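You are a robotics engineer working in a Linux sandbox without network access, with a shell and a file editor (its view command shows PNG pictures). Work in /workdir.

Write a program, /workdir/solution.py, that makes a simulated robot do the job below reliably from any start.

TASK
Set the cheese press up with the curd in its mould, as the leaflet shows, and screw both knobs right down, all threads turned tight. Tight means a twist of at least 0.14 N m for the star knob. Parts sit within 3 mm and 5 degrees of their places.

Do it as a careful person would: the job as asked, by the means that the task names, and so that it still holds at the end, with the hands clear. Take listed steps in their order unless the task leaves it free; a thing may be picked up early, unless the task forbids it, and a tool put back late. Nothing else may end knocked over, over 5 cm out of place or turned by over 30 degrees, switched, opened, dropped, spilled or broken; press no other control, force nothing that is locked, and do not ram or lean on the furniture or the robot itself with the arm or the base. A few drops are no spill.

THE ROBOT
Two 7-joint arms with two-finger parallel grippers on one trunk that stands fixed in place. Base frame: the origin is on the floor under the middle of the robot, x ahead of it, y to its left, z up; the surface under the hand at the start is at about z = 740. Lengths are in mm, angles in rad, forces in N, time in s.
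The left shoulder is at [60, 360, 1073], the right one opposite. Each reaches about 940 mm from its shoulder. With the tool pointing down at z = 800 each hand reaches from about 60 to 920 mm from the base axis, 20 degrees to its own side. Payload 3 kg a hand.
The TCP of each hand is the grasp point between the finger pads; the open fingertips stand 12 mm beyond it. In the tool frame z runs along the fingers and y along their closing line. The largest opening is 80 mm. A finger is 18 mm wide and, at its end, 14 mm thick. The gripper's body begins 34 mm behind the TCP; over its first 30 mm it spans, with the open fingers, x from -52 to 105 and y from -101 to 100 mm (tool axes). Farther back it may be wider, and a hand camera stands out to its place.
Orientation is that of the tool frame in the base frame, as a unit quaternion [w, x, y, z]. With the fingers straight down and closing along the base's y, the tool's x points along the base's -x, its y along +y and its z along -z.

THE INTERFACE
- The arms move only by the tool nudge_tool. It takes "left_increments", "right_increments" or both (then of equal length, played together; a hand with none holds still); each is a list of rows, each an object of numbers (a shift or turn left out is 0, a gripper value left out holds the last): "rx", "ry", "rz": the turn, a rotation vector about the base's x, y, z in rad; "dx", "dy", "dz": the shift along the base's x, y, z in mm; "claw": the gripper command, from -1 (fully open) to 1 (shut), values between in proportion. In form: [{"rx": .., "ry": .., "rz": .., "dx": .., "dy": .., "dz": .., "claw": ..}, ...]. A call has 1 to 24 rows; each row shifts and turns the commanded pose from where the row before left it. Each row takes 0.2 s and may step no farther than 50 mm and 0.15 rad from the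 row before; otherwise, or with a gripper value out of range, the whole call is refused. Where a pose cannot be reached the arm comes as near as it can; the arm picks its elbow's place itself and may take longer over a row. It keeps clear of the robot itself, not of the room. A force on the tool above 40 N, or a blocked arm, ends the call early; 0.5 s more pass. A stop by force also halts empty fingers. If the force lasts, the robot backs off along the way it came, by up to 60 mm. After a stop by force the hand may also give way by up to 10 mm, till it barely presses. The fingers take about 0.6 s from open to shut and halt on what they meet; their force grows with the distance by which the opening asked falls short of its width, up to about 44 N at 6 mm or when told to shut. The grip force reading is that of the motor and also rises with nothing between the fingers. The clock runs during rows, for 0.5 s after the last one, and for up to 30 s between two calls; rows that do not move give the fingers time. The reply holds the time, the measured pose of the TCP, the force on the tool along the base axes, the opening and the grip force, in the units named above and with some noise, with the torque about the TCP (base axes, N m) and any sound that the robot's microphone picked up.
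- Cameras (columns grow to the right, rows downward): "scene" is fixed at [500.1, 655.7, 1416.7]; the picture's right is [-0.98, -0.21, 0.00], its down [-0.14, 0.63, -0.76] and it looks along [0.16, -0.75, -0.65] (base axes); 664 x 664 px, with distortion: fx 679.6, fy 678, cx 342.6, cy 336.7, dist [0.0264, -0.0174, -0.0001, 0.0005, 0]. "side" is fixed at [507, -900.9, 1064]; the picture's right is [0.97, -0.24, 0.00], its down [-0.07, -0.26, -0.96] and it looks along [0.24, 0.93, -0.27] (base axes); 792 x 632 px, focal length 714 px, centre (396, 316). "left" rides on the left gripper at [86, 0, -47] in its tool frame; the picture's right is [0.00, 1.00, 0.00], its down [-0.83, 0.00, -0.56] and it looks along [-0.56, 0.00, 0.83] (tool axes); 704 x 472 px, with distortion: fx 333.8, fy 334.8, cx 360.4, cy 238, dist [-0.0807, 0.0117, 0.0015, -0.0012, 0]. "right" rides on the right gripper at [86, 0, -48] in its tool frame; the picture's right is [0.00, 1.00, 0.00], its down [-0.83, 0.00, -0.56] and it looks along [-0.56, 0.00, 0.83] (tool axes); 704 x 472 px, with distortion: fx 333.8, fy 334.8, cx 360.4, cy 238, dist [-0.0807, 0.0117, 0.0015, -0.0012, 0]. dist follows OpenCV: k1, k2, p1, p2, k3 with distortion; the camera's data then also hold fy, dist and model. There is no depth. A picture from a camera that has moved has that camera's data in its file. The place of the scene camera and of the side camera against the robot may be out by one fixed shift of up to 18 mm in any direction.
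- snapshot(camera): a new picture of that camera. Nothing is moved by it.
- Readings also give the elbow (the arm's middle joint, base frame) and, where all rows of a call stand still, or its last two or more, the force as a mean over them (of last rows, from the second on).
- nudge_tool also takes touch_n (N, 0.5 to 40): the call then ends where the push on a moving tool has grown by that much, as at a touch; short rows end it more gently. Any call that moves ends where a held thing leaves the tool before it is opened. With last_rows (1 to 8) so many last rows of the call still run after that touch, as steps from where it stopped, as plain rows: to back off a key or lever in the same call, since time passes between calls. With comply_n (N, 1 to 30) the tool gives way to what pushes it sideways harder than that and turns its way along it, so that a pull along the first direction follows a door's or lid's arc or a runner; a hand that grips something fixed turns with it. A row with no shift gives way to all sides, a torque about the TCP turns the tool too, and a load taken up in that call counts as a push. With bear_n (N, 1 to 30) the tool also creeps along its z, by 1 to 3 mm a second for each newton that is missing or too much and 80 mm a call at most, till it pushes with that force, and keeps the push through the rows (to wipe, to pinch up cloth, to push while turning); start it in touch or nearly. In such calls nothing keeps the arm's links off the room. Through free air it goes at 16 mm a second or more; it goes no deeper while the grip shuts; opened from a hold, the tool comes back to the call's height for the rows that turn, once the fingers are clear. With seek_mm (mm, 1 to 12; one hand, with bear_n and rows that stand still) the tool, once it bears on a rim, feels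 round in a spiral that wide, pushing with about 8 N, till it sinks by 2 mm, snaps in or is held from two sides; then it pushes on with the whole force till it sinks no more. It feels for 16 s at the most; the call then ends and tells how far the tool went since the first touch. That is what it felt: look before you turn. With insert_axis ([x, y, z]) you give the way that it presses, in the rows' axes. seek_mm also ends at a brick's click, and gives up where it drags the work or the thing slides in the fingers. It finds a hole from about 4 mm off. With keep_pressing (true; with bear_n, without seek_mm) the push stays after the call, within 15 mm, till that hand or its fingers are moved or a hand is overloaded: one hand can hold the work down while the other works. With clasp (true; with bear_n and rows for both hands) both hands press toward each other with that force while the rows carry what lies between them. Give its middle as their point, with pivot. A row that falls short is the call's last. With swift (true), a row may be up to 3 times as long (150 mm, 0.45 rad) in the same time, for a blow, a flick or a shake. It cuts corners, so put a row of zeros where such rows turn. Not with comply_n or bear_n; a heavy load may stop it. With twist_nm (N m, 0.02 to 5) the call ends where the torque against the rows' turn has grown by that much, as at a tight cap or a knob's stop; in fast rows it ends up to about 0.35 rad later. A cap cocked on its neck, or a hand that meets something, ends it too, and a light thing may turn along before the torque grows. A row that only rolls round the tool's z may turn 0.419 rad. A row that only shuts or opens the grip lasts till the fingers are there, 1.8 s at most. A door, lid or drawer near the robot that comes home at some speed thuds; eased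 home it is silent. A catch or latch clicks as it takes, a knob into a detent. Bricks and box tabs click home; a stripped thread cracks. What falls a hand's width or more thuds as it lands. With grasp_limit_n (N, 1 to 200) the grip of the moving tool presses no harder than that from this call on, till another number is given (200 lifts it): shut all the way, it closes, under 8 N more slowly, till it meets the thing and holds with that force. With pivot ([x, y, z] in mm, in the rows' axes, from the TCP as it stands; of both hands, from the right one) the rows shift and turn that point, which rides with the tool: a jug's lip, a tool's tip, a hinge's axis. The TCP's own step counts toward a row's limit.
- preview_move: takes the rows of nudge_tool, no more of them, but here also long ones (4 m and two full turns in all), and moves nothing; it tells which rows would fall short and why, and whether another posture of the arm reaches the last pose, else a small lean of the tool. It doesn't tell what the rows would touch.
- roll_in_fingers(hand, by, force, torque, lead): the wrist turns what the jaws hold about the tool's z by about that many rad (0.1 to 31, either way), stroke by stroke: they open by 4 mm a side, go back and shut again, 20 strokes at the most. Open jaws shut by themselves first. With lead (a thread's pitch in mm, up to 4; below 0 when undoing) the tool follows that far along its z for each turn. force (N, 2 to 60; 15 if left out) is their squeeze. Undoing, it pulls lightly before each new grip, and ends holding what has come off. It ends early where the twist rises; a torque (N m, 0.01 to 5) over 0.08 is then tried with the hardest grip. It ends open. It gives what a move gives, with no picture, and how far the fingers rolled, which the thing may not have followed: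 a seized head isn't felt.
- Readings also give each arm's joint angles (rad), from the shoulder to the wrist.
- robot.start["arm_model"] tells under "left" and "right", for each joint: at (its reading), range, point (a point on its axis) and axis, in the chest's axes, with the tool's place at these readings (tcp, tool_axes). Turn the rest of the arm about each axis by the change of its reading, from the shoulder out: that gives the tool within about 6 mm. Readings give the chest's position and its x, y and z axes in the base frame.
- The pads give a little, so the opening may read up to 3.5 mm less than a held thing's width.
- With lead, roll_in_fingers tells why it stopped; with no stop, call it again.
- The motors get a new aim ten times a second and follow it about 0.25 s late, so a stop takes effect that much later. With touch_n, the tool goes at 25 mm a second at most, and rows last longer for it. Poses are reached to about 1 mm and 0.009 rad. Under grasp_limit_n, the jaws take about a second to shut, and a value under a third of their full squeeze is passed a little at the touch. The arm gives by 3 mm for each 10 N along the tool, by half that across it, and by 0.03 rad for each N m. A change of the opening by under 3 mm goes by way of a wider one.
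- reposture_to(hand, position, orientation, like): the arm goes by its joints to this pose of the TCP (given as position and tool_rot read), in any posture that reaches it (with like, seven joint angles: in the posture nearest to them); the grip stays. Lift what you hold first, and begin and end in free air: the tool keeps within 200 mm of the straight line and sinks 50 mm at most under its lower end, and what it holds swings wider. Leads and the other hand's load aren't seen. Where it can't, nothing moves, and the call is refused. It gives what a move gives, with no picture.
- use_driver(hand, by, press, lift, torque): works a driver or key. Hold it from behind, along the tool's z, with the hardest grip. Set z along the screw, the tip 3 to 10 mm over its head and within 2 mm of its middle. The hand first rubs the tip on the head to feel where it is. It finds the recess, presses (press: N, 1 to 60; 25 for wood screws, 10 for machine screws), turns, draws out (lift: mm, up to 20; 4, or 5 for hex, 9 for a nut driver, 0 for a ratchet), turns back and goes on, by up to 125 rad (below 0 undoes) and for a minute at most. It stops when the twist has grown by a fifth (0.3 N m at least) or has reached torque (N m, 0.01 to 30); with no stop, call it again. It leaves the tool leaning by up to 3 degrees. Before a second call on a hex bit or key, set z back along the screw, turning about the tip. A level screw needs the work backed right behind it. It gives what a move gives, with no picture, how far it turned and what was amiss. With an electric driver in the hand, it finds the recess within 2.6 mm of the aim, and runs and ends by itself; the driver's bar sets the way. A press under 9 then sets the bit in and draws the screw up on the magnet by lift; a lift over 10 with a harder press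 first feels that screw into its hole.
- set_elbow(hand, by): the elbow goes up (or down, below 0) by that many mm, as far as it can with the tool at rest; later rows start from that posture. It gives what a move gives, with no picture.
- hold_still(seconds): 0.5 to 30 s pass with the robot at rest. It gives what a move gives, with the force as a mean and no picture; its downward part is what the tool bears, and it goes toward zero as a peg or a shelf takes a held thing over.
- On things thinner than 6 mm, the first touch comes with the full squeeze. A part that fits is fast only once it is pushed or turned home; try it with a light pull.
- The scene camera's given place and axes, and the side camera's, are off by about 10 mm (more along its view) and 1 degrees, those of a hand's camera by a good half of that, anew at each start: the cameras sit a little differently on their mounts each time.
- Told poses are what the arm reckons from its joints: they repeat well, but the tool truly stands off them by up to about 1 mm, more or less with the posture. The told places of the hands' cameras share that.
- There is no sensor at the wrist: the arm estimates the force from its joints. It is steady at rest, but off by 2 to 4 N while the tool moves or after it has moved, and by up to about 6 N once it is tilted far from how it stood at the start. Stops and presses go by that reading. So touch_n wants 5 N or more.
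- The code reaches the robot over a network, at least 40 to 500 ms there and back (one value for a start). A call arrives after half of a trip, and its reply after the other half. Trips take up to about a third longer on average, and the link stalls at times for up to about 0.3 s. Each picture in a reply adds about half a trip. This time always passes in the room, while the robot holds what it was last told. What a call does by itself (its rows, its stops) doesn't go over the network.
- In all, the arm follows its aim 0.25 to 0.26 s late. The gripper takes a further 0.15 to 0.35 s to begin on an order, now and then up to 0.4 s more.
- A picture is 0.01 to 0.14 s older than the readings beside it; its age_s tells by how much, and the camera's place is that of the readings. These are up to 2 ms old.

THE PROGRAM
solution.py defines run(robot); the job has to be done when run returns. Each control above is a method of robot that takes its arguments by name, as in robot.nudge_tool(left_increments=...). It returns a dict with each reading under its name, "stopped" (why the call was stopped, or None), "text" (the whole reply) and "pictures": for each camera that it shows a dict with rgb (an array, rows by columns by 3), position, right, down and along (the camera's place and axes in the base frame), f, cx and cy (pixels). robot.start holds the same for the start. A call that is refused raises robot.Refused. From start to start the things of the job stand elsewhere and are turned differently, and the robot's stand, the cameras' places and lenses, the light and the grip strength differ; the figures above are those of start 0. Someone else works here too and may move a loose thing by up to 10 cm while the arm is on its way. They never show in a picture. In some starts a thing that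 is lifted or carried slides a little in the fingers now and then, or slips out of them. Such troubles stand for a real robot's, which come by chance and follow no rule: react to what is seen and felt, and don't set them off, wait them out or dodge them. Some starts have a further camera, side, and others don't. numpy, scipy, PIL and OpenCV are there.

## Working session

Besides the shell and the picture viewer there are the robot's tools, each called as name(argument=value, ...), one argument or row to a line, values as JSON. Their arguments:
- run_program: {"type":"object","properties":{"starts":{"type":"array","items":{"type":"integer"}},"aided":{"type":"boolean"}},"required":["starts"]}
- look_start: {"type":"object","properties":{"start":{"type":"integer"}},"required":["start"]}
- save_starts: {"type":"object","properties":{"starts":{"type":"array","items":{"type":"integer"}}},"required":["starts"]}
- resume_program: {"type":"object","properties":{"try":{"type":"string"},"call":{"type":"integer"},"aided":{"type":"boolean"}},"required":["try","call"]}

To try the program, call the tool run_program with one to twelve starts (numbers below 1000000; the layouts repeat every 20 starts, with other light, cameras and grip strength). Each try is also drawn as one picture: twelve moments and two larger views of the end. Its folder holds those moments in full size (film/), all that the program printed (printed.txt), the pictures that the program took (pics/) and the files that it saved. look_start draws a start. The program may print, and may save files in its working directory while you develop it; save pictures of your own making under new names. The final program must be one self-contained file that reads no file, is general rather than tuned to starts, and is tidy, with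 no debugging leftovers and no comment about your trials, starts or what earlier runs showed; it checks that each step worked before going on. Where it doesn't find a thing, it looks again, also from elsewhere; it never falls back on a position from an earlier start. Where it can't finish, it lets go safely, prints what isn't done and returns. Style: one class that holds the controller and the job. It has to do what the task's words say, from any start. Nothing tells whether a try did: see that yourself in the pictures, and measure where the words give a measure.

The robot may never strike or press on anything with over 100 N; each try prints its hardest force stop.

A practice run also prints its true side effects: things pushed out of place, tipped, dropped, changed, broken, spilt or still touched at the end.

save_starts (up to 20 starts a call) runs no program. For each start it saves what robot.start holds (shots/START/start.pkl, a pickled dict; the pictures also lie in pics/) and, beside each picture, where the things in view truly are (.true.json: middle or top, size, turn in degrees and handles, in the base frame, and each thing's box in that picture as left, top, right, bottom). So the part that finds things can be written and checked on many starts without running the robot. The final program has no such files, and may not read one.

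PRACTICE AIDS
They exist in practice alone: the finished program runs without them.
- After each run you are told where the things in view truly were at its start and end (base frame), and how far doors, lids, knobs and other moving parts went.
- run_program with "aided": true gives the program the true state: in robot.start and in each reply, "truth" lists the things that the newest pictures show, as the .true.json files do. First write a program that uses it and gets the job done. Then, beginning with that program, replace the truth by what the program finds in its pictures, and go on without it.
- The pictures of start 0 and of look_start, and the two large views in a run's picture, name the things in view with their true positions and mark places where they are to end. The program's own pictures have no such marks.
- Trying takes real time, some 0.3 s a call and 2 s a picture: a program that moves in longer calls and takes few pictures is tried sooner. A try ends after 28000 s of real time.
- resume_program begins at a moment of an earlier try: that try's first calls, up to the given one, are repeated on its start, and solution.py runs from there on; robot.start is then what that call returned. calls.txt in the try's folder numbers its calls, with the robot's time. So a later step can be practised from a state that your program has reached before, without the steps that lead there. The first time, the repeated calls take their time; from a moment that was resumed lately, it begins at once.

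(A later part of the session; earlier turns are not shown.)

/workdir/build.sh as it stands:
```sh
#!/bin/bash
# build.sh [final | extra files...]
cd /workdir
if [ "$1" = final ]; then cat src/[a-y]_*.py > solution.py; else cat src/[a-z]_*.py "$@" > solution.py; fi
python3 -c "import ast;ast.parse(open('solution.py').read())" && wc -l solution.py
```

```bash
cd /workdir && ./build.sh && cp -r src tmp/src_0124_0950; python3 -c "import ast;ast.parse(open('solution.py').read())"
```

```text
2286 solution.py
```

run_program(
  starts=[155,157,149,154,144,146,148,141,142,156,153,147],
)

```text
start 155: the program ran to its end; ended at 1603 s after 919 calls; force stops 0; side effects: none; picture: runs/027_start155/film.png
truly, at the start (base frame, mm): cheese press base middle [686.0, 75.0, 843.0], turned 7.0 degrees; whey tray middle [800.0, 387.0, 757.0], turned -92.0 degrees; cheese mould middle [839.0, 234.0, 780.0], turned 126.0 degrees; fresh curd middle [677.0, 417.0, 772.0], turned -92.0 degrees; cheese follower middle [597.0, 226.0, 758.0], turned 26.0 degrees; pusher block middle [599.0, 464.0, 757.0], turned 113.0 degrees; oak pressure bar middle [688.0, -419.0, 749.0], turned 21.0 degrees; red cross bar middle [845.0, -222.0, 754.0], turned -174.0 degrees; press spring middle [783.0, -112.0, 763.0], turned -5.0 degrees; brass collar middle [585.0, -116.0, 744.0], turned -155.0 degrees; press spring middle [873.0, 33.0, 755.0], turned 57.0 degrees; brass collar middle [819.0, -107.0, 752.0], turned -5.0 degrees; star knob middle [695.0, -74.0, 749.0], turned -145.0 degrees; star knob middle [610.0, -240.0, 750.0], turned -22.0 degrees; press spring board middle [750.0, -215.0, 750.0], turned -90.0 degrees; cheese mould board middle [750.0, 333.0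, 744.0], turned -92.0 degrees
truly, at the end (base frame, mm): cheese press base middle [645.0, 39.0, 843.0], turned -11.0 degrees; whey tray middle [642.0, 29.0, 773.0], turned -10.0 degrees; cheese mould middle [645.0, 40.0, 800.0], turned -23.0 degrees; fresh curd middle [644.0, 39.0, 792.0], turned 108.0 degrees; cheese follower middle [646.0, 40.0, 830.0], turned 34.0 degrees; pusher block middle [646.0, 41.0, 841.0], turned -48.0 degrees; oak pressure bar middle [645.0, 39.0, 868.0], turned -11.0 degrees; red cross bar middle [644.0, 38.0, 913.0], turned -11.0 degrees; press spring middle [567.0, 54.0, 892.0], turned 36.0 degrees; brass collar middle [566.0, 54.0, 923.0], turned -146.0 degrees; press spring middle [724.0, 24.0, 892.0], turned -34.0 degrees; brass collar middle [723.0, 24.0, 923.0], turned -55.0 degrees; star knob middle [566.0, 54.0, 939.0], turned -171.0 degrees; star knob middle [723.0, 24.0, 939.0], turned 69.0 degrees; orange t-shirt middle [670.0, 611.0, 751.0], its own corners (two of the hem, then the upper outer ends) [[790.0, 635.0, 753.0], [788.0, 570.0, 749.0], [702.0, 541.0, 749.0], [703.0, 684.0, 751.0]], the middle of its top edge [795.0, 614.0, 748.0], 27% lying open; cheese mould board middle [750.0, 333.0, 744.0], turned -92.0 degrees
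Setback: the left hand did not get through: stopped in row 5 (left hand): the force on the tool changed by as much as was asked; the commanded pose now lies on the row's line, as far along as the tool got
Setback: the left hand did not get through: stopped in row 5 (left hand): the force on the tool changed by as much as was asked; the commanded pose now lies on the row's line, as far along as the tool got
Setback: the left arm was stopped: stopped in row 8 (left hand): the held thing left the tool; the commanded pose is now the measured one
Setback: the spring is not where it was
The press is set up and both knobs are tight.

start 157: the program ran to its end; ended at 1622 s after 960 calls; force stops 0; side effects: none; picture: runs/027_start157/film.png
truly, at the start (base frame, mm): cheese press base middle [765.0, -39.0, 843.0], turned -88.0 degrees; whey tray middle [729.0, 202.0, 757.0], turned 119.0 degrees; cheese mould middle [874.0, 136.0, 778.0], turned 89.0 degrees; fresh curd middle [575.0, 271.0, 764.0], turned -123.0 degrees; cheese follower middle [596.0, 60.0, 754.0], turned 39.0 degrees; pusher block middle [877.0, 32.0, 757.0], turned 166.0 degrees; oak pressure bar middle [905.0, -348.0, 755.0], turned 147.0 degrees; red cross bar middle [785.0, -315.0, 754.0], turned -90.0 degrees; press spring middle [557.0, -380.0, 755.0], turned -62.0 degrees; brass collar middle [788.0, -181.0, 744.0], turned -5.0 degrees; press spring middle [582.0, -424.0, 755.0], turned -176.0 degrees; brass collar middle [625.0, -191.0, 749.0], turned -71.0 degrees; star knob middle [561.0, -272.0, 749.0], turned -140.0 degrees; star knob middle [665.0, -310.0, 757.0], turned 44.0 degrees; press spring board middle [750.0, -315.0, 750.0], turned -90.0 degrees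; cheese mould board middle [750.0, 245.0, 744.0], turned -90.0 degrees
truly, at the end (base frame, mm): cheese press base middle [663.0, -41.0, 843.0], turned -31.0 degrees; whey tray middle [658.0, -52.0, 773.0], turned -30.0 degrees; cheese mould middle [663.0, -42.0, 800.0], turned -62.0 degrees; fresh curd middle [663.0, -43.0, 792.0], turned -53.0 degrees; cheese follower middle [662.0, -42.0, 830.0], turned 108.0 degrees; pusher block middle [663.0, -42.0, 841.0], turned -30.0 degrees; oak pressure bar middle [663.0, -40.0, 868.0], turned -31.0 degrees; red cross bar middle [663.0, -42.0, 913.0], turned 149.0 degrees; press spring middle [595.0, 0.0, 892.0], turned -14.0 degrees; brass collar middle [732.0, -82.0, 923.0], turned -77.0 degrees; press spring middle [733.0, -81.0, 892.0], turned -121.0 degrees; brass collar middle [594.0, -1.0, 923.0], turned -123.0 degrees; star knob middle [595.0, 0.0, 939.0], turned -111.0 degrees; star knob middle [732.0, -82.0, 939.0], turned 49.0 degrees; orange t-shirt middle [670.0, 511.0, 751.0], its own corners (two of the hem, then the upper outer ends) [[790.0, 535.0, 753.0], [788.0, 470.0, 749.0], [702.0, 441.0, 749.0], [703.0, 584.0, 751.0]], the middle of its top edge [795.0, 514.0, 748.0], 27% lying open
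Setback: the left arm was stopped: stopped in row 3 (left hand): the held thing left the tool; the commanded pose is now the measured one
Setback: the tray is not where it was
Setback: the left arm was stopped: stopped in row 11 (left hand): the held thing left the tool; the commanded pose is now the measured one
Setback: the tray is not where it was
Setback: the left arm was stopped: stopped in row 8 (left hand): the held thing left the tool; the commanded pose is now the measured one
Setback: the pusher is not where it was
The press is set up and both knobs are tight.

start 149: the program ran to its end; ended at 1830 s after 1071 calls; force stops 0; side effects: none; picture: runs/027_start149/film.png
truly, at the start (base frame, mm): cheese press base middle [696.0, -60.0, 843.0], turned -74.0 degrees; whey tray middle [888.0, 328.0, 755.0], turned -167.0 degrees; cheese mould middle [797.0, 188.0, 780.0], turned 121.0 degrees; fresh curd middle [675.0, 327.0, 772.0], turned -90.0 degrees; cheese follower middle [572.0, 134.0, 754.0], turned -84.0 degrees; pusher block middle [792.0, 103.0, 762.0], turned 115.0 degrees; oak pressure bar middle [831.0, -206.0, 757.0], turned 90.0 degrees; red cross bar middle [785.0, -315.0, 754.0], turned -90.0 degrees; press spring middle [882.0, -181.0, 755.0], turned 58.0 degrees; brass collar middle [819.0, -473.0, 744.0], turned -111.0 degrees; press spring middle [751.0, -324.0, 763.0], turned 77.0 degrees; brass collar middle [565.0, -293.0, 744.0], turned 24.0 degrees; star knob middle [634.0, -302.0, 757.0], turned -69.0 degrees; star knob middle [604.0, -375.0, 750.0], turned -120.0 degrees; press spring board middle [750.0, -315.0, 750.0], turned -90.0 degrees; orange t-shirt middle [671.0, 511.0, 751.0], its own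 corners (two of the hem, then the upper outer ends) [[790.0, 535.0, 753.0], [788.0, 469.0, 749.0], [702.0, 441.0, 749.0], [703.0, 584.0, 751.0]], the middle of its top edge [796.0, 514.0, 748.0], 27% lying open
truly, at the end (base frame, mm): cheese press base middle [568.0, -58.0, 843.0], turned -47.0 degrees; whey tray middle [560.0, -65.0, 773.0], turned -47.0 degrees; cheese mould middle [567.0, -58.0, 800.0], turned 115.0 degrees; fresh curd middle [565.0, -57.0, 792.0], turned -97.0 degrees; cheese follower middle [567.0, -57.0, 830.0], turned -69.0 degrees; pusher block middle [568.0, -58.0, 841.0], turned -133.0 degrees; oak pressure bar middle [569.0, -58.0, 868.0], turned -47.0 degrees; red cross bar middle [568.0, -57.0, 913.0], turned 133.0 degrees; press spring middle [623.0, -116.0, 892.0], turned -90.0 degrees; brass collar middle [623.0, -117.0, 923.0], turned 152.0 degrees; press spring middle [515.0, 1.0, 892.0], turned 128.0 degrees; brass collar middle [514.0, 1.0, 923.0], turned 37.0 degrees; star knob middle [514.0, 1.0, 939.0], turned -47.0 degrees; star knob middle [622.0, -116.0, 939.0], turned -128.0 degrees; orange t-shirt middle [671.0, 511.0, 751.0], its own corners (two of the hem, then the upper outer ends) [[790.0, 535.0, 753.0], [788.0, 469.0, 749.0], [702.0, 441.0, 749.0], [703.0, 584.0, 751.0]], the middle of its top edge [796.0, 514.0, 748.0], 27% lying open
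Setback: the left arm was stopped: stopped in row 20 (left hand): the held thing left the tool; the commanded pose is now the measured one
Setback: the pusher is not where it was
Setback: the left hand did not get through: stopped in row 5 (left hand): the arm was blocked (forearm on something outside); the commanded pose is now the measured one
Setback: the oak bar does not go in
Setback: the oak bar does not go in
Setback: the right arm was stopped: stopped in row 8 (right hand): the held thing left the tool; the commanded pose is now the measured one
Setback: the red bar is not where it was
The press is set up and both knobs are tight.

start 154: the program ran to its end; ended at 1316 s after 701 calls; force stops 0; side effects: none; picture: runs/027_start154/film.png
truly, at the start (base frame, mm): cheese press base middle [767.0, 158.0, 843.0], turned -93.0 degrees; whey tray middle [835.0, 508.0, 757.0], turned 87.0 degrees; cheese mould middle [809.0, 339.0, 780.0], turned -68.0 degrees; fresh curd middle [649.0, 522.0, 772.0], turned -85.0 degrees; cheese follower middle [584.0, 234.0, 754.0], turned -33.0 degrees; pusher block middle [615.0, 142.0, 757.0], turned 122.0 degrees; oak pressure bar middle [887.0, -175.0, 756.0], turned 81.0 degrees; red cross bar middle [563.0, 8.0, 746.0], turned -74.0 degrees; press spring middle [819.0, -118.0, 763.0], turned 167.0 degrees; brass collar middle [877.0, 59.0, 744.0], turned -143.0 degrees; press spring middle [656.0, -29.0, 763.0], turned 19.0 degrees; brass collar middle [665.0, -274.0, 744.0], turned 125.0 degrees; star knob middle [622.0, -130.0, 757.0], turned 2.0 degrees; star knob middle [794.0, -190.0, 757.0], turned -158.0 degrees; press spring board middle [750.0, -115.0, 750.0], turned -90.0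 degrees; cheese mould board middle [730.0, 447.0, 744.0], turned -85.0 degrees
truly, at the end (base frame, mm): cheese press base middle [735.0, 205.0, 843.0], turned 168.0 degrees; whey tray middle [737.0, 215.0, 773.0], turned 168.0 degrees; cheese mould middle [735.0, 205.0, 800.0], turned -110.0 degrees; fresh curd middle [734.0, 205.0, 792.0], turned -147.0 degrees; cheese follower middle [734.0, 204.0, 830.0], turned -75.0 degrees; pusher block middle [734.0, 205.0, 841.0], turned 152.0 degrees; oak pressure bar middle [735.0, 204.0, 868.0], turned 168.0 degrees; red cross bar middle [736.0, 205.0, 913.0], turned -11.0 degrees; press spring middle [657.0, 222.0, 892.0], turned 26.0 degrees; brass collar middle [873.0, 20.0, 744.0], turned 117.0 degrees; press spring middle [813.0, 189.0, 892.0], turned -156.0 degrees; brass collar middle [665.0, -274.0, 744.0], turned 125.0 degrees; star knob middle [622.0, -130.0, 757.0], turned 2.0 degrees; star knob middle [794.0, -190.0, 757.0], turned -158.0 degrees; orange t-shirt middle [671.0, 711.0, 751.0], its own corners (two of the hem, then the upper outer ends) [[790.0, 735.0, 753.0], [788.0, 669.0, 749.0], [702.0, 641.0, 749.0], [703.0, 784.0, 751.0]], the middle of its top edge [796.0, 714.0, 748.0], 27% lying open; cheese mould board middle [730.0, 447.0, 744.0], turned -85.0 degrees
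Setback: the base was not where it had been
Setback: the left arm was stopped: stopped in row 1 (left hand): the held thing left the tool; the commanded pose is now the measured one
Setback: the collar is not where it was
Setback: the spring is not where it was
Setback: the collar is not where it was
Setback: the collar is not where it was
Setback: the collar is not where it was
Setback: the collar is not where it was
Setback: the collar is not where it was
Setback: the collar is not where it was
Not done: fit the collar, fit the collar, fit the knob, fit the knob, screw a knob down, screw a knob down

start 144: the program ran to its end; ended at 1411 s after 857 calls; force stops 0; side effects: none; picture: runs/027_start144/film.png
truly, at the start (base frame, mm): cheese press base middle [651.0, -69.0, 843.0], turned -10.0 degrees; whey tray middle [900.0, 317.0, 754.0], turned 148.0 degrees; cheese mould middle [837.0, 171.0, 780.0], turned 157.0 degrees; fresh curd middle [678.0, 348.0, 772.0], turned -94.0 degrees; cheese follower middle [639.0, 72.0, 754.0], turned -138.0 degrees; pusher block middle [877.0, -45.0, 757.0], turned -46.0 degrees; oak pressure bar middle [738.0, -497.0, 754.0], turned -102.0 degrees; red cross bar middle [566.0, -393.0, 746.0], turned -77.0 degrees; press spring middle [844.0, -402.0, 763.0], turned -107.0 degrees; brass collar middle [846.0, -251.0, 752.0], turned -76.0 degrees; press spring middle [668.0, -226.0, 763.0], turned -116.0 degrees; brass collar middle [592.0, -193.0, 744.0], turned -180.0 degrees; star knob middle [570.0, -255.0, 749.0], turned -176.0 degrees; star knob middle [781.0, -349.0, 757.0], turned 122.0 degrees; cheese mould board middle [747.0, 261.0, 744.0], turned -94.0 degrees; orange t-shirt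 middle [671.0, 511.0, 751.0], its own corners (two of the hem, then the upper outer ends) [[790.0, 535.0, 753.0], [788.0, 469.0, 749.0], [702.0, 441.0, 749.0], [703.0, 584.0, 751.0]], the middle of its top edge [796.0, 514.0, 748.0], 27% lying open
truly, at the end (base frame, mm): cheese press base middle [630.0, 15.0, 843.0], turned 42.0 degrees; whey tray middle [636.0, 8.0, 773.0], turned 42.0 degrees; cheese mould middle [628.0, 15.0, 800.0], turned 164.0 degrees; fresh curd middle [627.0, 16.0, 792.0], turned -83.0 degrees; cheese follower middle [628.0, 15.0, 830.0], turned -95.0 degrees; pusher block middle [629.0, 14.0, 841.0], turned 27.0 degrees; oak pressure bar middle [629.0, 15.0, 868.0], turned -138.0 degrees; red cross bar middle [630.0, 14.0, 913.0], turned 42.0 degrees; press spring middle [690.0, 68.0, 892.0], turned -155.0 degrees; brass collar middle [690.0, 68.0, 923.0], turned -113.0 degrees; press spring middle [571.0, -38.0, 892.0], turned -64.0 degrees; brass collar middle [570.0, -39.0, 923.0], turned -168.0 degrees; star knob middle [570.0, -39.0, 939.0], turned -180.0 degrees; star knob middle [689.0, 68.0, 939.0], turned -178.0 degrees; orange t-shirt middle [671.0, 511.0, 751.0], its own corners (two of the hem, then the upper outer ends) [[790.0, 535.0, 753.0], [788.0, 469.0, 749.0], [702.0, 441.0, 749.0], [703.0, 584.0, 751.0]], the middle of its top edge [796.0, 514.0, 748.0], 27% lying open
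Setback: the left arm was stopped: stopped in row 3 (left hand): the held thing left the tool; the commanded pose is now the measured one
Setback: the mould is not where it was
The press is set up and both knobs are tight.

start 146: the program ran to its end; ended at 1453 s after 822 calls; force stops 0; side effects: none; picture: runs/027_start146/film.png
truly, at the start (base frame, mm): cheese press base middle [765.0, -90.0, 843.0], turned -90.0 degrees; whey tray middle [837.0, 251.0, 757.0], turned 6.0 degrees; cheese mould middle [866.0, 96.0, 778.0], turned -102.0 degrees; fresh curd middle [682.0, 296.0, 772.0], turned -94.0 degrees; cheese follower middle [623.0, -5.0, 754.0], turned -76.0 degrees; pusher block middle [878.0, -136.0, 757.0], turned -143.0 degrees; oak pressure bar middle [917.0, -403.0, 755.0], turned -24.0 degrees; red cross bar middle [747.0, -447.0, 754.0], turned -87.0 degrees; press spring middle [831.0, -497.0, 755.0], turned 178.0 degrees; brass collar middle [591.0, -266.0, 744.0], turned -1.0 degrees; press spring middle [593.0, -346.0, 755.0], turned -176.0 degrees; brass collar middle [648.0, -580.0, 744.0], turned 52.0 degrees; star knob middle [650.0, -266.0, 757.0], turned 84.0 degrees; star knob middle [622.0, -495.0, 749.0], turned 13.0 degrees; cheese mould board middle [752.0, 210.0, 744.0], turned -94.0 degrees; orange t-shirt middle [671.0, 461.0, 751.0], its own corners (two of the hem, then the upper outer ends) [[790.0, 485.0, 753.0], [788.0, 419.0, 749.0], [702.0, 391.0, 749.0], [703.0, 534.0, 751.0]], the middle of its top edge [796.0, 464.0, 748.0], 27% lying open
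truly, at the end (base frame, mm): cheese press base middle [664.0, -91.0, 843.0], turned -147.0 degrees; whey tray middle [658.0, -81.0, 773.0], turned -147.0 degrees; cheese mould middle [665.0, -90.0, 800.0], turned 9.0 degrees; fresh curd middle [664.0, -89.0, 792.0], turned -160.0 degrees; cheese follower middle [665.0, -90.0, 830.0], turned -113.0 degrees; pusher block middle [665.0, -90.0, 841.0], turned -11.0 degrees; oak pressure bar middle [663.0, -91.0, 868.0], turned -147.0 degrees; red cross bar middle [663.0, -91.0, 913.0], turned 33.0 degrees; press spring middle [597.0, -134.0, 892.0], turned 80.0 degrees; brass collar middle [730.0, -47.0, 923.0], turned -11.0 degrees; press spring middle [731.0, -47.0, 892.0], turned -123.0 degrees; brass collar middle [596.0, -135.0, 923.0], turned 95.0 degrees; star knob middle [731.0, -47.0, 939.0], turned 43.0 degrees; star knob middle [597.0, -134.0, 939.0], turned -7.0 degrees; orange t-shirt middle [671.0, 461.0, 751.0], its own corners (two of the hem, then the upper outer ends) [[790.0, 485.0, 753.0], [788.0, 419.0, 749.0], [702.0, 391.0, 749.0], [703.0, 534.0, 751.0]], the middle of its top edge [796.0, 464.0, 748.0], 27% lying open; press spring board middle [759.0, -342.0, 750.0], turned -91.0 degrees
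The press is set up and both knobs are tight.

start 148: the program ran to its end; ended at 1449 s after 879 calls; force stops 0; side effects: none; picture: runs/027_start148/film.png
truly, at the start (base frame, mm): cheese press base middle [718.0, 5.0, 843.0], turned 92.0 degrees; whey tray middle [579.0, 237.0, 753.0], turned -110.0 degrees; cheese mould middle [720.0, 178.0, 780.0], turned -133.0 degrees; fresh curd middle [675.0, 377.0, 772.0], turned -90.0 degrees; cheese follower middle [817.0, 206.0, 762.0], turned -38.0 degrees; pusher block middle [603.0, 390.0, 757.0], turned 78.0 degrees; oak pressure bar middle [890.0, -316.0, 756.0], turned 129.0 degrees; red cross bar middle [773.0, -262.0, 754.0], turned -92.0 degrees; press spring middle [865.0, -92.0, 755.0], turned 111.0 degrees; brass collar middle [651.0, -252.0, 752.0], turned 29.0 degrees; press spring middle [552.0, -280.0, 755.0], turned 58.0 degrees; brass collar middle [694.0, -419.0, 744.0], turned 129.0 degrees; star knob middle [572.0, -204.0, 749.0], turned 116.0 degrees; star knob middle [626.0, -319.0, 757.0], turned 11.0 degrees; cheese mould board middle [750.0, 295.0, 744.0], turned -90.0 degrees; press spring board middle [750.0, -265.0, 750.0], turned -90.0 degrees
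truly, at the end (base frame, mm): cheese press base middle [623.0, 3.0, 843.0], turned 38.0 degrees; whey tray middle [629.0, -6.0, 773.0], turned 38.0 degrees; cheese mould middle [623.0, 3.0, 800.0], turned -135.0 degrees; fresh curd middle [622.0, 3.0, 792.0], turned -92.0 degrees; cheese follower middle [622.0, 2.0, 830.0], turned 109.0 degrees; pusher block middle [623.0, 3.0, 841.0], turned 74.0 degrees; oak pressure bar middle [623.0, 3.0, 868.0], turned 38.0 degrees; red cross bar middle [624.0, 4.0, 913.0], turned -143.0 degrees; press spring middle [687.0, 53.0, 892.0], turned 39.0 degrees; brass collar middle [560.0, -46.0, 923.0], turned 55.0 degrees; press spring middle [560.0, -46.0, 892.0], turned 74.0 degrees; brass collar middle [686.0, 52.0, 923.0], turned -153.0 degrees; star knob middle [560.0, -46.0, 939.0], turned 118.0 degrees; star knob middle [686.0, 52.0, 939.0], turned 68.0 degrees; orange t-shirt middle [670.0, 561.0, 751.0], its own corners (two of the hem, then the upper outer ends) [[790.0, 585.0, 753.0], [788.0, 520.0, 749.0], [702.0, 491.0, 749.0], [703.0, 634.0, 751.0]], the middle of its top edge [795.0, 564.0, 748.0], 27% lying open
The press is set up and both knobs are tight.

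start 141: the program ran to its end; ended at 1444 s after 814 calls; force stops 0; side effects: none; picture: runs/027_start141/film.png
truly, at the start (base frame, mm): cheese press base middle [783.0, 14.0, 843.0], turned -179.0 degrees; whey tray middle [771.0, 318.0, 757.0], turned -45.0 degrees; cheese mould middle [815.0, 180.0, 780.0], turned -93.0 degrees; fresh curd middle [571.0, 251.0, 764.0], turned 115.0 degrees; cheese follower middle [578.0, -47.0, 754.0], turned 118.0 degrees; pusher block middle [689.0, -112.0, 757.0], turned 110.0 degrees; oak pressure bar middle [850.0, -315.0, 757.0], turned -90.0 degrees; red cross bar middle [785.0, -315.0, 754.0], turned -90.0 degrees; press spring middle [645.0, -23.0, 755.0], turned -15.0 degrees; brass collar middle [928.0, -303.0, 744.0], turned 11.0 degrees; press spring middle [716.0, -344.0, 763.0], turned 10.0 degrees; brass collar middle [669.0, -398.0, 752.0], turned -95.0 degrees; star knob middle [594.0, -146.0, 749.0], turned -174.0 degrees; star knob middle [575.0, -319.0, 749.0], turned -135.0 degrees; cheese mould board middle [753.0, 253.0, 744.0], turned -93.0 degrees; press spring board middle [750.0, -315.0, 750.0], turned -90.0 degrees
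truly, at the end (base frame, mm): cheese press base middle [668.0, 13.0, 843.0], turned 155.0 degrees; whey tray middle [673.0, 24.0, 773.0], turned 154.0 degrees; cheese mould middle [667.0, 14.0, 800.0], turned -149.0 degrees; fresh curd middle [668.0, 14.0, 792.0], turned 130.0 degrees; cheese follower middle [668.0, 14.0, 830.0], turned 103.0 degrees; pusher block middle [668.0, 13.0, 841.0], turned 95.0 degrees; oak pressure bar middle [669.0, 13.0, 868.0], turned 154.0 degrees; red cross bar middle [669.0, 13.0, 913.0], turned 154.0 degrees; press spring middle [741.0, -22.0, 892.0], turned 0.0 degrees; brass collar middle [741.0, -22.0, 923.0], turned -3.0 degrees; press spring middle [597.0, 47.0, 892.0], turned 35.0 degrees; brass collar middle [596.0, 47.0, 923.0], turned -90.0 degrees; star knob middle [741.0, -21.0, 939.0], turned 14.0 degrees; star knob middle [596.0, 47.0, 939.0], turned -115.0 degrees; orange t-shirt middle [671.0, 511.0, 751.0], its own corners (two of the hem, then the upper outer ends) [[790.0, 535.0, 753.0], [788.0, 469.0, 749.0], [702.0, 441.0, 749.0], [703.0, 584.0, 751.0]], the middle of its top edge [796.0, 514.0, 748.0], 27% lying open
Setback: the base was not where it had been
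The press is set up and both knobs are tight.

start 142: the program ran to its end; ended at 1980 s after 1016 calls; force stops 0; side effects: none; picture: runs/027_start142/film.png
truly, at the start (base frame, mm): cheese press base middle [761.0, 24.0, 843.0], turned 0.0 degrees; whey tray middle [868.0, 339.0, 757.0], turned 172.0 degrees; cheese mould middle [801.0, 182.0, 780.0], turned 150.0 degrees; fresh curd middle [683.0, 342.0, 772.0], turned -87.0 degrees; cheese follower middle [673.0, 183.0, 762.0], turned 14.0 degrees; pusher block middle [624.0, -162.0, 757.0], turned 148.0 degrees; oak pressure bar middle [947.0, -380.0, 749.0], turned -115.0 degrees; red cross bar middle [785.0, -315.0, 754.0], turned -90.0 degrees; press spring middle [816.0, -110.0, 755.0], turned 129.0 degrees; brass collar middle [605.0, -40.0, 744.0], turned -111.0 degrees; press spring middle [605.0, -81.0, 755.0], turned 8.0 degrees; brass collar middle [777.0, -140.0, 744.0], turned 169.0 degrees; star knob middle [565.0, -256.0, 749.0], turned 144.0 degrees; star knob middle [650.0, -396.0, 757.0], turned -27.0 degrees; cheese mould board middle [761.0, 264.0, 744.0], turned -87.0 degrees; press spring board middle [750.0, -315.0, 750.0], turned -90.0 degrees
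truly, at the end (base frame, mm): cheese press base middle [762.0, 25.0, 843.0], turned 1.0 degrees; whey tray middle [762.0, 14.0, 773.0], turned 0.0 degrees; cheese mould middle [761.0, 25.0, 800.0], turned -179.0 degrees; fresh curd middle [761.0, 25.0, 792.0], turned 124.0 degrees; cheese follower middle [762.0, 25.0, 830.0], turned -128.0 degrees; pusher block middle [762.0, 25.0, 841.0], turned 160.0 degrees; oak pressure bar middle [761.0, 25.0, 868.0], turned -179.0 degrees; red cross bar middle [761.0, 24.0, 913.0], turned -179.0 degrees; press spring middle [842.0, 27.0, 892.0], turned 57.0 degrees; brass collar middle [682.0, 23.0, 923.0], turned -112.0 degrees; press spring middle [682.0, 24.0, 892.0], turned 39.0 degrees; brass collar middle [842.0, 27.0, 923.0], turned 92.0 degrees; star knob middle [682.0, 23.0, 939.0], turned -179.0 degrees; star knob middle [842.0, 27.0, 939.0], turned 171.0 degrees; orange t-shirt middle [671.0, 511.0, 751.0], its own corners (two of the hem, then the upper outer ends) [[790.0, 535.0, 753.0], [788.0, 469.0, 749.0], [702.0, 441.0, 749.0], [703.0, 584.0, 751.0]], the middle of its top edge [796.0, 514.0, 748.0], 27% lying open
Setback: the follower is not where it was
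Setback: the oak bar is not where it was
Setback: the red bar is not where it was
The press is set up and both knobs are tight.

start 156: the program ran to its end; ended at 1034 s after 504 calls; force stops 0; side effects: none; picture: runs/027_start156/film.png
truly, at the start (base frame, mm): cheese press base middle [782.0, -46.0, 843.0], turned -82.0 degrees; whey tray middle [819.0, 261.0, 757.0], turned 80.0 degrees; cheese mould middle [773.0, 137.0, 780.0], turned -22.0 degrees; fresh curd middle [675.0, 312.0, 772.0], turned -90.0 degrees; cheese follower middle [606.0, 96.0, 758.0], turned 56.0 degrees; pusher block middle [680.0, 207.0, 765.0], turned 166.0 degrees; oak pressure bar middle [847.0, -315.0, 757.0], turned -92.0 degrees; red cross bar middle [782.0, -313.0, 754.0], turned -92.0 degrees; press spring middle [673.0, 56.0, 755.0], turned 164.0 degrees; brass collar middle [635.0, -60.0, 744.0], turned -170.0 degrees; press spring middle [620.0, -10.0, 755.0], turned 88.0 degrees; brass collar middle [614.0, -161.0, 744.0], turned 165.0 degrees; star knob middle [627.0, -252.0, 757.0], turned -113.0 degrees; star knob middle [606.0, -408.0, 750.0], turned 125.0 degrees; cheese mould board middle [750.0, 230.0, 744.0], turned -90.0 degrees; press spring board middle [747.0, -312.0, 750.0], turned -92.0 degrees
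truly, at the end (base frame, mm): cheese press base middle [782.0, -46.0, 843.0], turned -82.0 degrees; whey tray middle [771.0, -48.0, 773.0], turned -82.0 degrees; cheese mould middle [782.0, -46.0, 800.0], turned 56.0 degrees; fresh curd middle [782.0, -46.0, 792.0], turned -170.0 degrees; cheese follower middle [783.0, -46.0, 830.0], turned -86.0 degrees; pusher block middle [782.0, -46.0, 841.0], turned 103.0 degrees; oak pressure bar middle [847.0, -315.0, 757.0], turned -92.0 degrees; red cross bar middle [629.0, -480.0, 746.0], turned 180.0 degrees; press spring middle [672.0, 200.0, 763.0], turned -175.0 degrees; brass collar middle [570.0, 141.0, 744.0], turned -150.0 degrees; press spring middle [591.0, 181.0, 755.0], turned 97.0 degrees; brass collar middle [609.0, -519.0, 744.0], turned 25.0 degrees; star knob middle [627.0, -252.0, 757.0], turned -113.0 degrees; star knob middle [606.0, -408.0, 750.0], turned 125.0 degrees; orange t-shirt middle [670.0, 511.0, 751.0], its own corners (two of the hem, then the upper outer ends) [[790.0, 535.0, 753.0], [788.0, 470.0, 749.0], [702.0, 441.0, 749.0], [703.0, 584.0, 751.0]], the middle of its top edge [795.0, 514.0, 748.0], 27% lying open
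Setback: the oak bar is not where it was
Setback: the oak bar is not where it was
Setback: the oak bar is not where it was
Not done: fit the oak bar, fit the spring, fit the spring, fit the red bar, fit the collar, fit the collar, fit the knob, fit the knob, screw a knob down, screw a knob down

start 153: the program ran to its end; ended at 1892 s after 1011 calls; force stops 0; side effects: none; picture: runs/027_start153/film.png
truly, at the start (base frame, mm): cheese press base middle [755.0, 1.0, 843.0], turned -177.0 degrees; whey tray middle [808.0, 417.0, 757.0], turned -93.0 degrees; cheese mould middle [766.0, 243.0, 780.0], turned -166.0 degrees; fresh curd middle [686.0, 449.0, 772.0], turned -93.0 degrees; cheese follower middle [607.0, 358.0, 758.0], turned -41.0 degrees; pusher block middle [632.0, 159.0, 757.0], turned 57.0 degrees; oak pressure bar middle [912.0, -204.0, 755.0], turned -4.0 degrees; red cross bar middle [576.0, 24.0, 746.0], turned 113.0 degrees; press spring middle [796.0, -355.0, 755.0], turned 137.0 degrees; brass collar middle [570.0, -182.0, 744.0], turned -145.0 degrees; press spring middle [809.0, 101.0, 755.0], turned 172.0 degrees; brass collar middle [665.0, -224.0, 752.0], turned -91.0 degrees; star knob middle [720.0, -287.0, 757.0], turned -85.0 degrees; star knob middle [582.0, -311.0, 749.0], turned 155.0 degrees; press spring board middle [750.0, -215.0, 750.0], turned -90.0 degrees; cheese mould board middle [757.0, 364.0, 744.0], turned -93.0 degrees
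truly, at the end (base frame, mm): cheese press base middle [756.0, 2.0, 843.0], turned -177.0 degrees; whey tray middle [755.0, 14.0, 773.0], turned -177.0 degrees; cheese mould middle [755.0, 2.0, 800.0], turned -133.0 degrees; fresh curd middle [755.0, 3.0, 792.0], turned 51.0 degrees; cheese follower middle [755.0, 3.0, 830.0], turned 172.0 degrees; pusher block middle [755.0, 3.0, 841.0], turned 49.0 degrees; oak pressure bar middle [755.0, 2.0, 868.0], turned 3.0 degrees; red cross bar middle [755.0, 2.0, 913.0], turned -176.0 degrees; press spring middle [675.0, -3.0, 892.0], turned -166.0 degrees; brass collar middle [675.0, -3.0, 923.0], turned -131.0 degrees; press spring middle [835.0, 7.0, 892.0], turned -106.0 degrees; brass collar middle [836.0, 7.0, 923.0], turned 102.0 degrees; star knob middle [836.0, 7.0, 939.0], turned 113.0 degrees; star knob middle [676.0, -3.0, 939.0], turned -177.0 degrees; orange t-shirt middle [671.0, 611.0, 751.0], its own corners (two of the hem, then the upper outer ends) [[790.0, 635.0, 753.0], [788.0, 569.0, 749.0], [702.0, 541.0, 749.0], [703.0, 684.0, 751.0]], the middle of its top edge [796.0, 614.0, 748.0], 27% lying open; cheese mould board middle [757.0, 364.0, 744.0], turned -93.0 degrees
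Setback: the tray is not where it was
Setback: the spring does not go in
Setback: the spring does not go in
The press is set up and both knobs are tight.

start 147: the program ran to its end; ended at 1468 s after 793 calls; force stops 0; side effects: none; picture: runs/027_start147/film.png
truly, at the start (base frame, mm): cheese press base middle [795.0, 54.0, 843.0], turned -82.0 degrees; whey tray middle [827.0, 395.0, 757.0], turned -103.0 degrees; cheese mould middle [748.0, 233.0, 780.0], turned 106.0 degrees; fresh curd middle [675.0, 427.0, 772.0], turned -90.0 degrees; cheese follower middle [578.0, 403.0, 754.0], turned -61.0 degrees; pusher block middle [584.0, 163.0, 757.0], turned -19.0 degrees; oak pressure bar middle [792.0, -160.0, 757.0], turned 3.0 degrees; red cross bar middle [763.0, -310.0, 754.0], turned -90.0 degrees; press spring middle [603.0, 78.0, 755.0], turned -75.0 degrees; brass collar middle [826.0, -347.0, 744.0], turned 85.0 degrees; press spring middle [673.0, -378.0, 755.0], turned 19.0 degrees; brass collar middle [681.0, -261.0, 752.0], turned 89.0 degrees; star knob middle [574.0, -161.0, 749.0], turned -74.0 degrees; star knob middle [563.0, -363.0, 749.0], turned -173.0 degrees; cheese mould board middle [750.0, 345.0, 744.0], turned -90.0 degrees; press spring board middle [750.0, -215.0, 750.0], turned -90.0 degrees
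truly, at the end (base frame, mm): cheese press base middle [795.0, 54.0, 843.0], turned -82.0 degrees; whey tray middle [784.0, 52.0, 773.0], turned -82.0 degrees; cheese mould middle [795.0, 53.0, 800.0], turned 124.0 degrees; fresh curd middle [795.0, 52.0, 792.0], turned -151.0 degrees; cheese follower middle [795.0, 52.0, 830.0], turned -42.0 degrees; pusher block middle [796.0, 52.0, 841.0], turned -82.0 degrees; oak pressure bar middle [795.0, 54.0, 868.0], turned -82.0 degrees; red cross bar middle [795.0, 54.0, 913.0], turned 98.0 degrees; press spring middle [784.0, 133.0, 892.0], turned -167.0 degrees; brass collar middle [806.0, -26.0, 923.0], turned -173.0 degrees; press spring middle [806.0, -26.0, 892.0], turned -153.0 degrees; brass collar middle [785.0, 133.0, 923.0], turned -74.0 degrees; star knob middle [784.0, 133.0, 939.0], turned -52.0 degrees; star knob middle [806.0, -26.0, 939.0], turned 48.0 degrees; orange t-shirt middle [671.0, 611.0, 751.0], its own corners (two of the hem, then the upper outer ends) [[790.0, 635.0, 753.0], [788.0, 569.0, 749.0], [702.0, 541.0, 749.0], [703.0, 684.0, 751.0]], the middle of its top edge [796.0, 614.0, 748.0], 27% lying open; cheese mould board middle [750.0, 345.0, 744.0], turned -90.0 degrees
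The press is set up and both knobs are tight.
```

```bash
cd /workdir; grep -n "oak bar', 0" runs/027_start156/log.txt | head -3; awk '/== \(.oak bar/{f=1} f' runs/027_start156/log.txt | grep -vE "fit_standing|settle|sure|fit_held|shut|let go" | cut -c1-200 | head -90
```

```text
230:[263] == ('oak bar', 0) held=False t=446.8 cpu=98
234:[273] == ('oak bar', 0) held=False t=468.3 cpu=98
246:[289] == ('oak bar', 0) held=True t=507.9 cpu=116
[263] == ('oak bar', 0) held=False t=446.8 cpu=98
[263]     plan_move oak bar right cost 14.4 lean 18 open 70 spot None
[273] == ('oak bar', 0) held=False t=468.3 cpu=98
[273]     plan_move oak bar left cost inf lean -24 open 70 spot None
[273]     plan_drag None
[273]     plan_tow None
[273]     plan_clearing red bar right [ 630. -480.  740.] h0.0 t0.0
[277]   reposture right [-0.24  0.87  0.4   1.44 -0.38  0.91 -1.28] -> [ 0.05  0.82  0.02  1.45 -0.02  0.86 -1.47] want [ 0.06  0.82  0.    1.45 -0.    0.87 -1.48] dt 1.3 [-0.46 -0.41  0.61]
[289] == ('oak bar', 0) held=True t=507.9 cpu=116
[290]   put_aside
[293]   reposture right [ 0.11  0.54 -0.3   2.09  0.29  0.55 -0.41] -> [-0.21  0.51  0.    2.09  0.    0.53 -0.21] want [-0.21  0.51  0.    2.1  -0.    0.53 -0.21] dt 1.3 [-0.12 -0.15  0.26]
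[299] == ('oak bar', 0) held=False t=524.4 cpu=117
[299]     plan_move oak bar left cost inf lean -24 open 70 spot None
[299]     plan_drag None
[299]     plan_tow None
[299]     plan_clearing collar left [570. 140. 740.] h0.0 t0.0
[305]   reposture left [ 0.39  0.84  0.31  1.49 -0.31  0.86  0.11] -> [ 0.62  0.81  0.01  1.5  -0.01  0.84 -0.05] want [ 0.63  0.81  0.    1.5  -0.    0.83 -0.07] dt 1.3 [0.21 0.39 0.16]
[317] == ('oak bar', 0) held=True t=565.8 cpu=132
[318]   put_aside
[326] == ('oak bar', 0) held=False t=580.1 cpu=133
[326]     plan_move oak bar left cost inf lean -24 open 70 spot None
[326]     plan_drag None
[326]     plan_tow None
[326]     plan_clearing spring left [670.  200.  747.7] h0.0 t0.0
[332] == ('oak bar', 0) held=False t=600.8 cpu=148
[332]     plan_move oak bar left cost inf lean -24 open 70 spot None
[332]     plan_drag None
[332]     plan_tow None
[332]     plan_clearing spring left [670.  200.  747.7] h0.0 t0.0
[346] == ('oak bar', 0) held=True t=630.4 cpu=164
[347]   put_aside
[355] == ('oak bar', 0) held=False t=644.5 cpu=166
[355]     plan_move oak bar left cost inf lean -24 open 70 spot None
[355]     plan_drag None
[355]     plan_tow None
[355]     plan_clearing spring left [590. 180. 740.] h0.0 t0.0
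[369] == ('oak bar', 0) held=True t=676.5 cpu=184
[370]   put_aside
[376]   ! nudge_tool stopped in row 8 (left hand): the force on the tool changed by as much as was asked; the commanded pose now lies on the row's line, as far along as the tool got [] [590.6, 179.9, 
[378] == ('oak bar', 0) held=False t=691.6 cpu=185
[378]     plan_move oak bar left cost inf lean -24 open 70 spot None
[378]     plan_drag None
[378]     plan_tow None
[378]     plan_clearing collar right [ 610. -520.  740.] h0.0 t0.0
[395] == ('oak bar', 0) held=True t=734.1 cpu=202
[396]   put_aside
[400]   reposture right [ 0.04  0.52 -0.31  2.13  0.31  0.54  0.72] -> [-0.29  0.5   0.01  2.13 -0.01  0.52  0.94] want [-0.28  0.5   0.    2.13  0.01  0.51  0.93] dt 1.3 [ 0.07 -0.25 -0.54]
[406] == ('oak bar', 0) held=False t=753.9 cpu=203
[406]     plan_move oak bar left cost inf lean -24 open 70 spot None
[406]     plan_drag None
[406]     plan_tow None
[406]     plan_clearing None
[406] PRINT Setback: the oak bar is not where it was
[406] == ('oak bar', 0) held=False t=753.9 cpu=218
[406]   search oak bar
[423]     detect_anyhow oak bar n4 [ 847.4 -315.1  747.6] h88.5 t0.7 0.85 0.66; [ 848.4 -292.3  747.1] h88.1 t0.5 0.56 0.60; [ 827.3 -314.4  769.1] h88.4 t90.4 0.37 0.64; [ 603.7 -592.4  760. ] h-0.1 
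[431]     detect_anyhow oak bar n2 [ 847.2 -314.7  748. ] h88.3 t0.3 0.71 0.63; [ 849.5 -258.4  746.4] h87.8 t1.5 0.41 0.66; [ 848.3 -283.9  760.3] h-91.6 t89.7 0.23 0.62
[431]     confirm oak bar [ 847.2 -314.7  748. ] h88.3 t0.3 0.71 0.63
[431] == ('oak bar', 0) held=False t=816.9 cpu=248
[431]     plan_move oak bar right cost 13.6 lean 18 open 70 spot None
[437] == ('oak bar', 0) held=False t=840.9 cpu=248
[437]     plan_move oak bar left cost inf lean -24 open 70 spot None
[437]     plan_drag None
[437]     plan_tow None
[437]     plan_clearing None
[437] PRINT Setback: the oak bar is not where it was
[437] == ('oak bar', 0) held=False t=840.9 cpu=265
[437]   search oak bar
[454]     detect_anyhow oak bar n4 [ 847.7 -315.2  747.7] h88.5 t0.1 0.83 0.62; [ 847.3 -337.3  747.5] h87.9 t0.6 0.55 0.59; [ 634.6 -577.1  759.2] h-0.1 t90.0 0.26 0.52; [ 671.4 -576.8  759.8] h-0.1 
[462]     detect_anyhow oak bar n2 [ 847.4 -314.7  747.9] h88.3 t0.4 0.71 0.63; [ 847.3 -335.1  746.8] h-91.6 t0.1 0.46 0.60; [ 848.2 -285.3  760.7] h-91.6 t89.9 0.23 0.62
[462]     confirm oak bar [ 847.4 -314.7  747.9] h88.3 t0.4 0.71 0.63
[462] == ('oak bar', 0) held=False t=905.6 cpu=296
[462]     plan_move oak bar right cost 13.7 lean 18 open 70 spot None
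[471] == ('oak bar', 0) held=False t=934.1 cpu=296
[471]     plan_move oak bar left cost inf lean -24 open 70 spot None
[471]     plan_drag None
[471]     plan_tow None
[471]     plan_clearing None
[471] PRINT Setback: the oak bar is not where it was
[471] == ('oak bar', 0) held=False t=934.1 cpu=312
[471]   search oak bar
[488]     detect_anyhow oak bar n4 [ 847.3 -315.1  747.8] h88.4 t0.3 0.85 0.64; [ 848.  -292.6  747.8] h88.3 t0.3 0.56 0.59; [ 827.4 -314.3  768.3] h88.3 t90.1 0.40 0.63; [ 623.7 -583.7  760.8] h-0.0 
[496]     detect_anyhow oak bar n2 [ 847.5 -314.7  747.9] h88.3 t0.2 0.65 0.63; [ 850.3 -250.5  745.5] h87.5 t2.2 0.37 0.67; [ 848.3 -284.2  760.4] h-91.6 t90.0 0.26 0.61
[496]     confirm oak bar [ 847.5 -314.7  747.9] h88.3 t0.2 0.65 0.63
[496] == ('oak bar', 0) held=False t=1000.6 cpu=347
[496]     plan_move oak bar right cost 13.4 lean 18 open 70 spot None
[498]   short right [0.05 1.21 1.69][ 0.1 -0.1 -0.1] goal [ 846.15 -362.11  842.21] stretch [700.81] roll [1.38] q [-0.173, 1.11, 0.201, 0.935, 0.147, 1.126, 1.456]
[504] PRINT Not done: fit the oak bar, fit the spring, fit the spring, fit the red bar, fit the collar, fit the collar, fit the knob, fit the knob, screw a knob down, screw a knob down
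[504] end t 1033.8 cpu 347.54070614999995
```

```bash
cd /workdir && sed -n 230,236p runs/027_start156/log.txt | cut -c1-200; grep -E "^\[(43[2-7]|46[3-9]|47[01])\]" runs/027_start156/log.txt | cut -c1-200 | head -20; grep -A8 "oak bar', 0) held=False" runs/014_start76/log.txt | head -14 | cut -c1-200
```

```text
[263] == ('oak bar', 0) held=False t=446.8 cpu=98
[263]     plan_move oak bar right cost 14.4 lean 18 open 70 spot None
[273]     settle oak bar n1 [ 845.  -315.1  748.4] h88.3 t7.5 0.76 0.38
[273]     fit_standing oak bar n1 0.76 [-0. -0.  0.][-0. -0.  0.]
[273] == ('oak bar', 0) held=False t=468.3 cpu=98
[273]     plan_move oak bar left cost inf lean -24 open 70 spot None
[273]     plan_drag None
[437]     settle oak bar n1 [ 845.1 -314.7  748.7] h88.3 t7.1 0.82 0.36
[437]     fit_standing oak bar n1 0.82 [0. 0. 0.][ 0. -0. -0.]
[437] == ('oak bar', 0) held=False t=840.9 cpu=248
[437]     plan_move oak bar left cost inf lean -24 open 70 spot None
[437]     plan_drag None
[437]     plan_tow None
[437]     plan_clearing None
[437] PRINT Setback: the oak bar is not where it was
[437] == ('oak bar', 0) held=False t=840.9 cpu=265
[437]   search oak bar
[468]     settle oak bar n1 [ 847.2 -315.9  746.7] h88.4 t0.1 0.86 0.50
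[468]     fit_standing oak bar n1 0.86 [-0.  0.  0.][-0. -0.  0.]
[471]     settle oak bar n2 [ 845.3 -314.5  748.9] h88.3 t7.3 0.78 0.40
[471]     fit_standing oak bar n1 0.72 [ 0. -0.  0.][-0.  0. -0.]
[471] == ('oak bar', 0) held=False t=934.1 cpu=296
[471]     plan_move oak bar left cost inf lean -24 open 70 spot None
[471]     plan_drag None
[471]     plan_tow None
[471]     plan_clearing None
[471] PRINT Setback: the oak bar is not where it was
[233] == ('oak bar', 0) held=False t=398.7 cpu=52
[233]     plan_move oak bar right cost 10.6 lean -6 open 70 spot None
[243]     sure oak bar [ 846.1 -314.2  748. ] h88.4 t3.6 0.70 0.27 True
[243]     fit_standing oak bar n1 0.71 [-0.  0.  0.][-0. -0.  0.]
[246]     sure oak bar [ 847.1 -314.   748. ] h88.4 t0.3 0.65 0.21 True
[246]     fit_standing oak bar n1 0.62 [0. 0. 0.][-0.  0.  0.]
[248]     shut w 39.7 g 31.8
[251]     fit_held oak bar 0.68 [ 0.09 -0.2  -0.12][0.6 0.1 0. ]
[251] == ('oak bar', 0) held=True t=430.2 cpu=53
```

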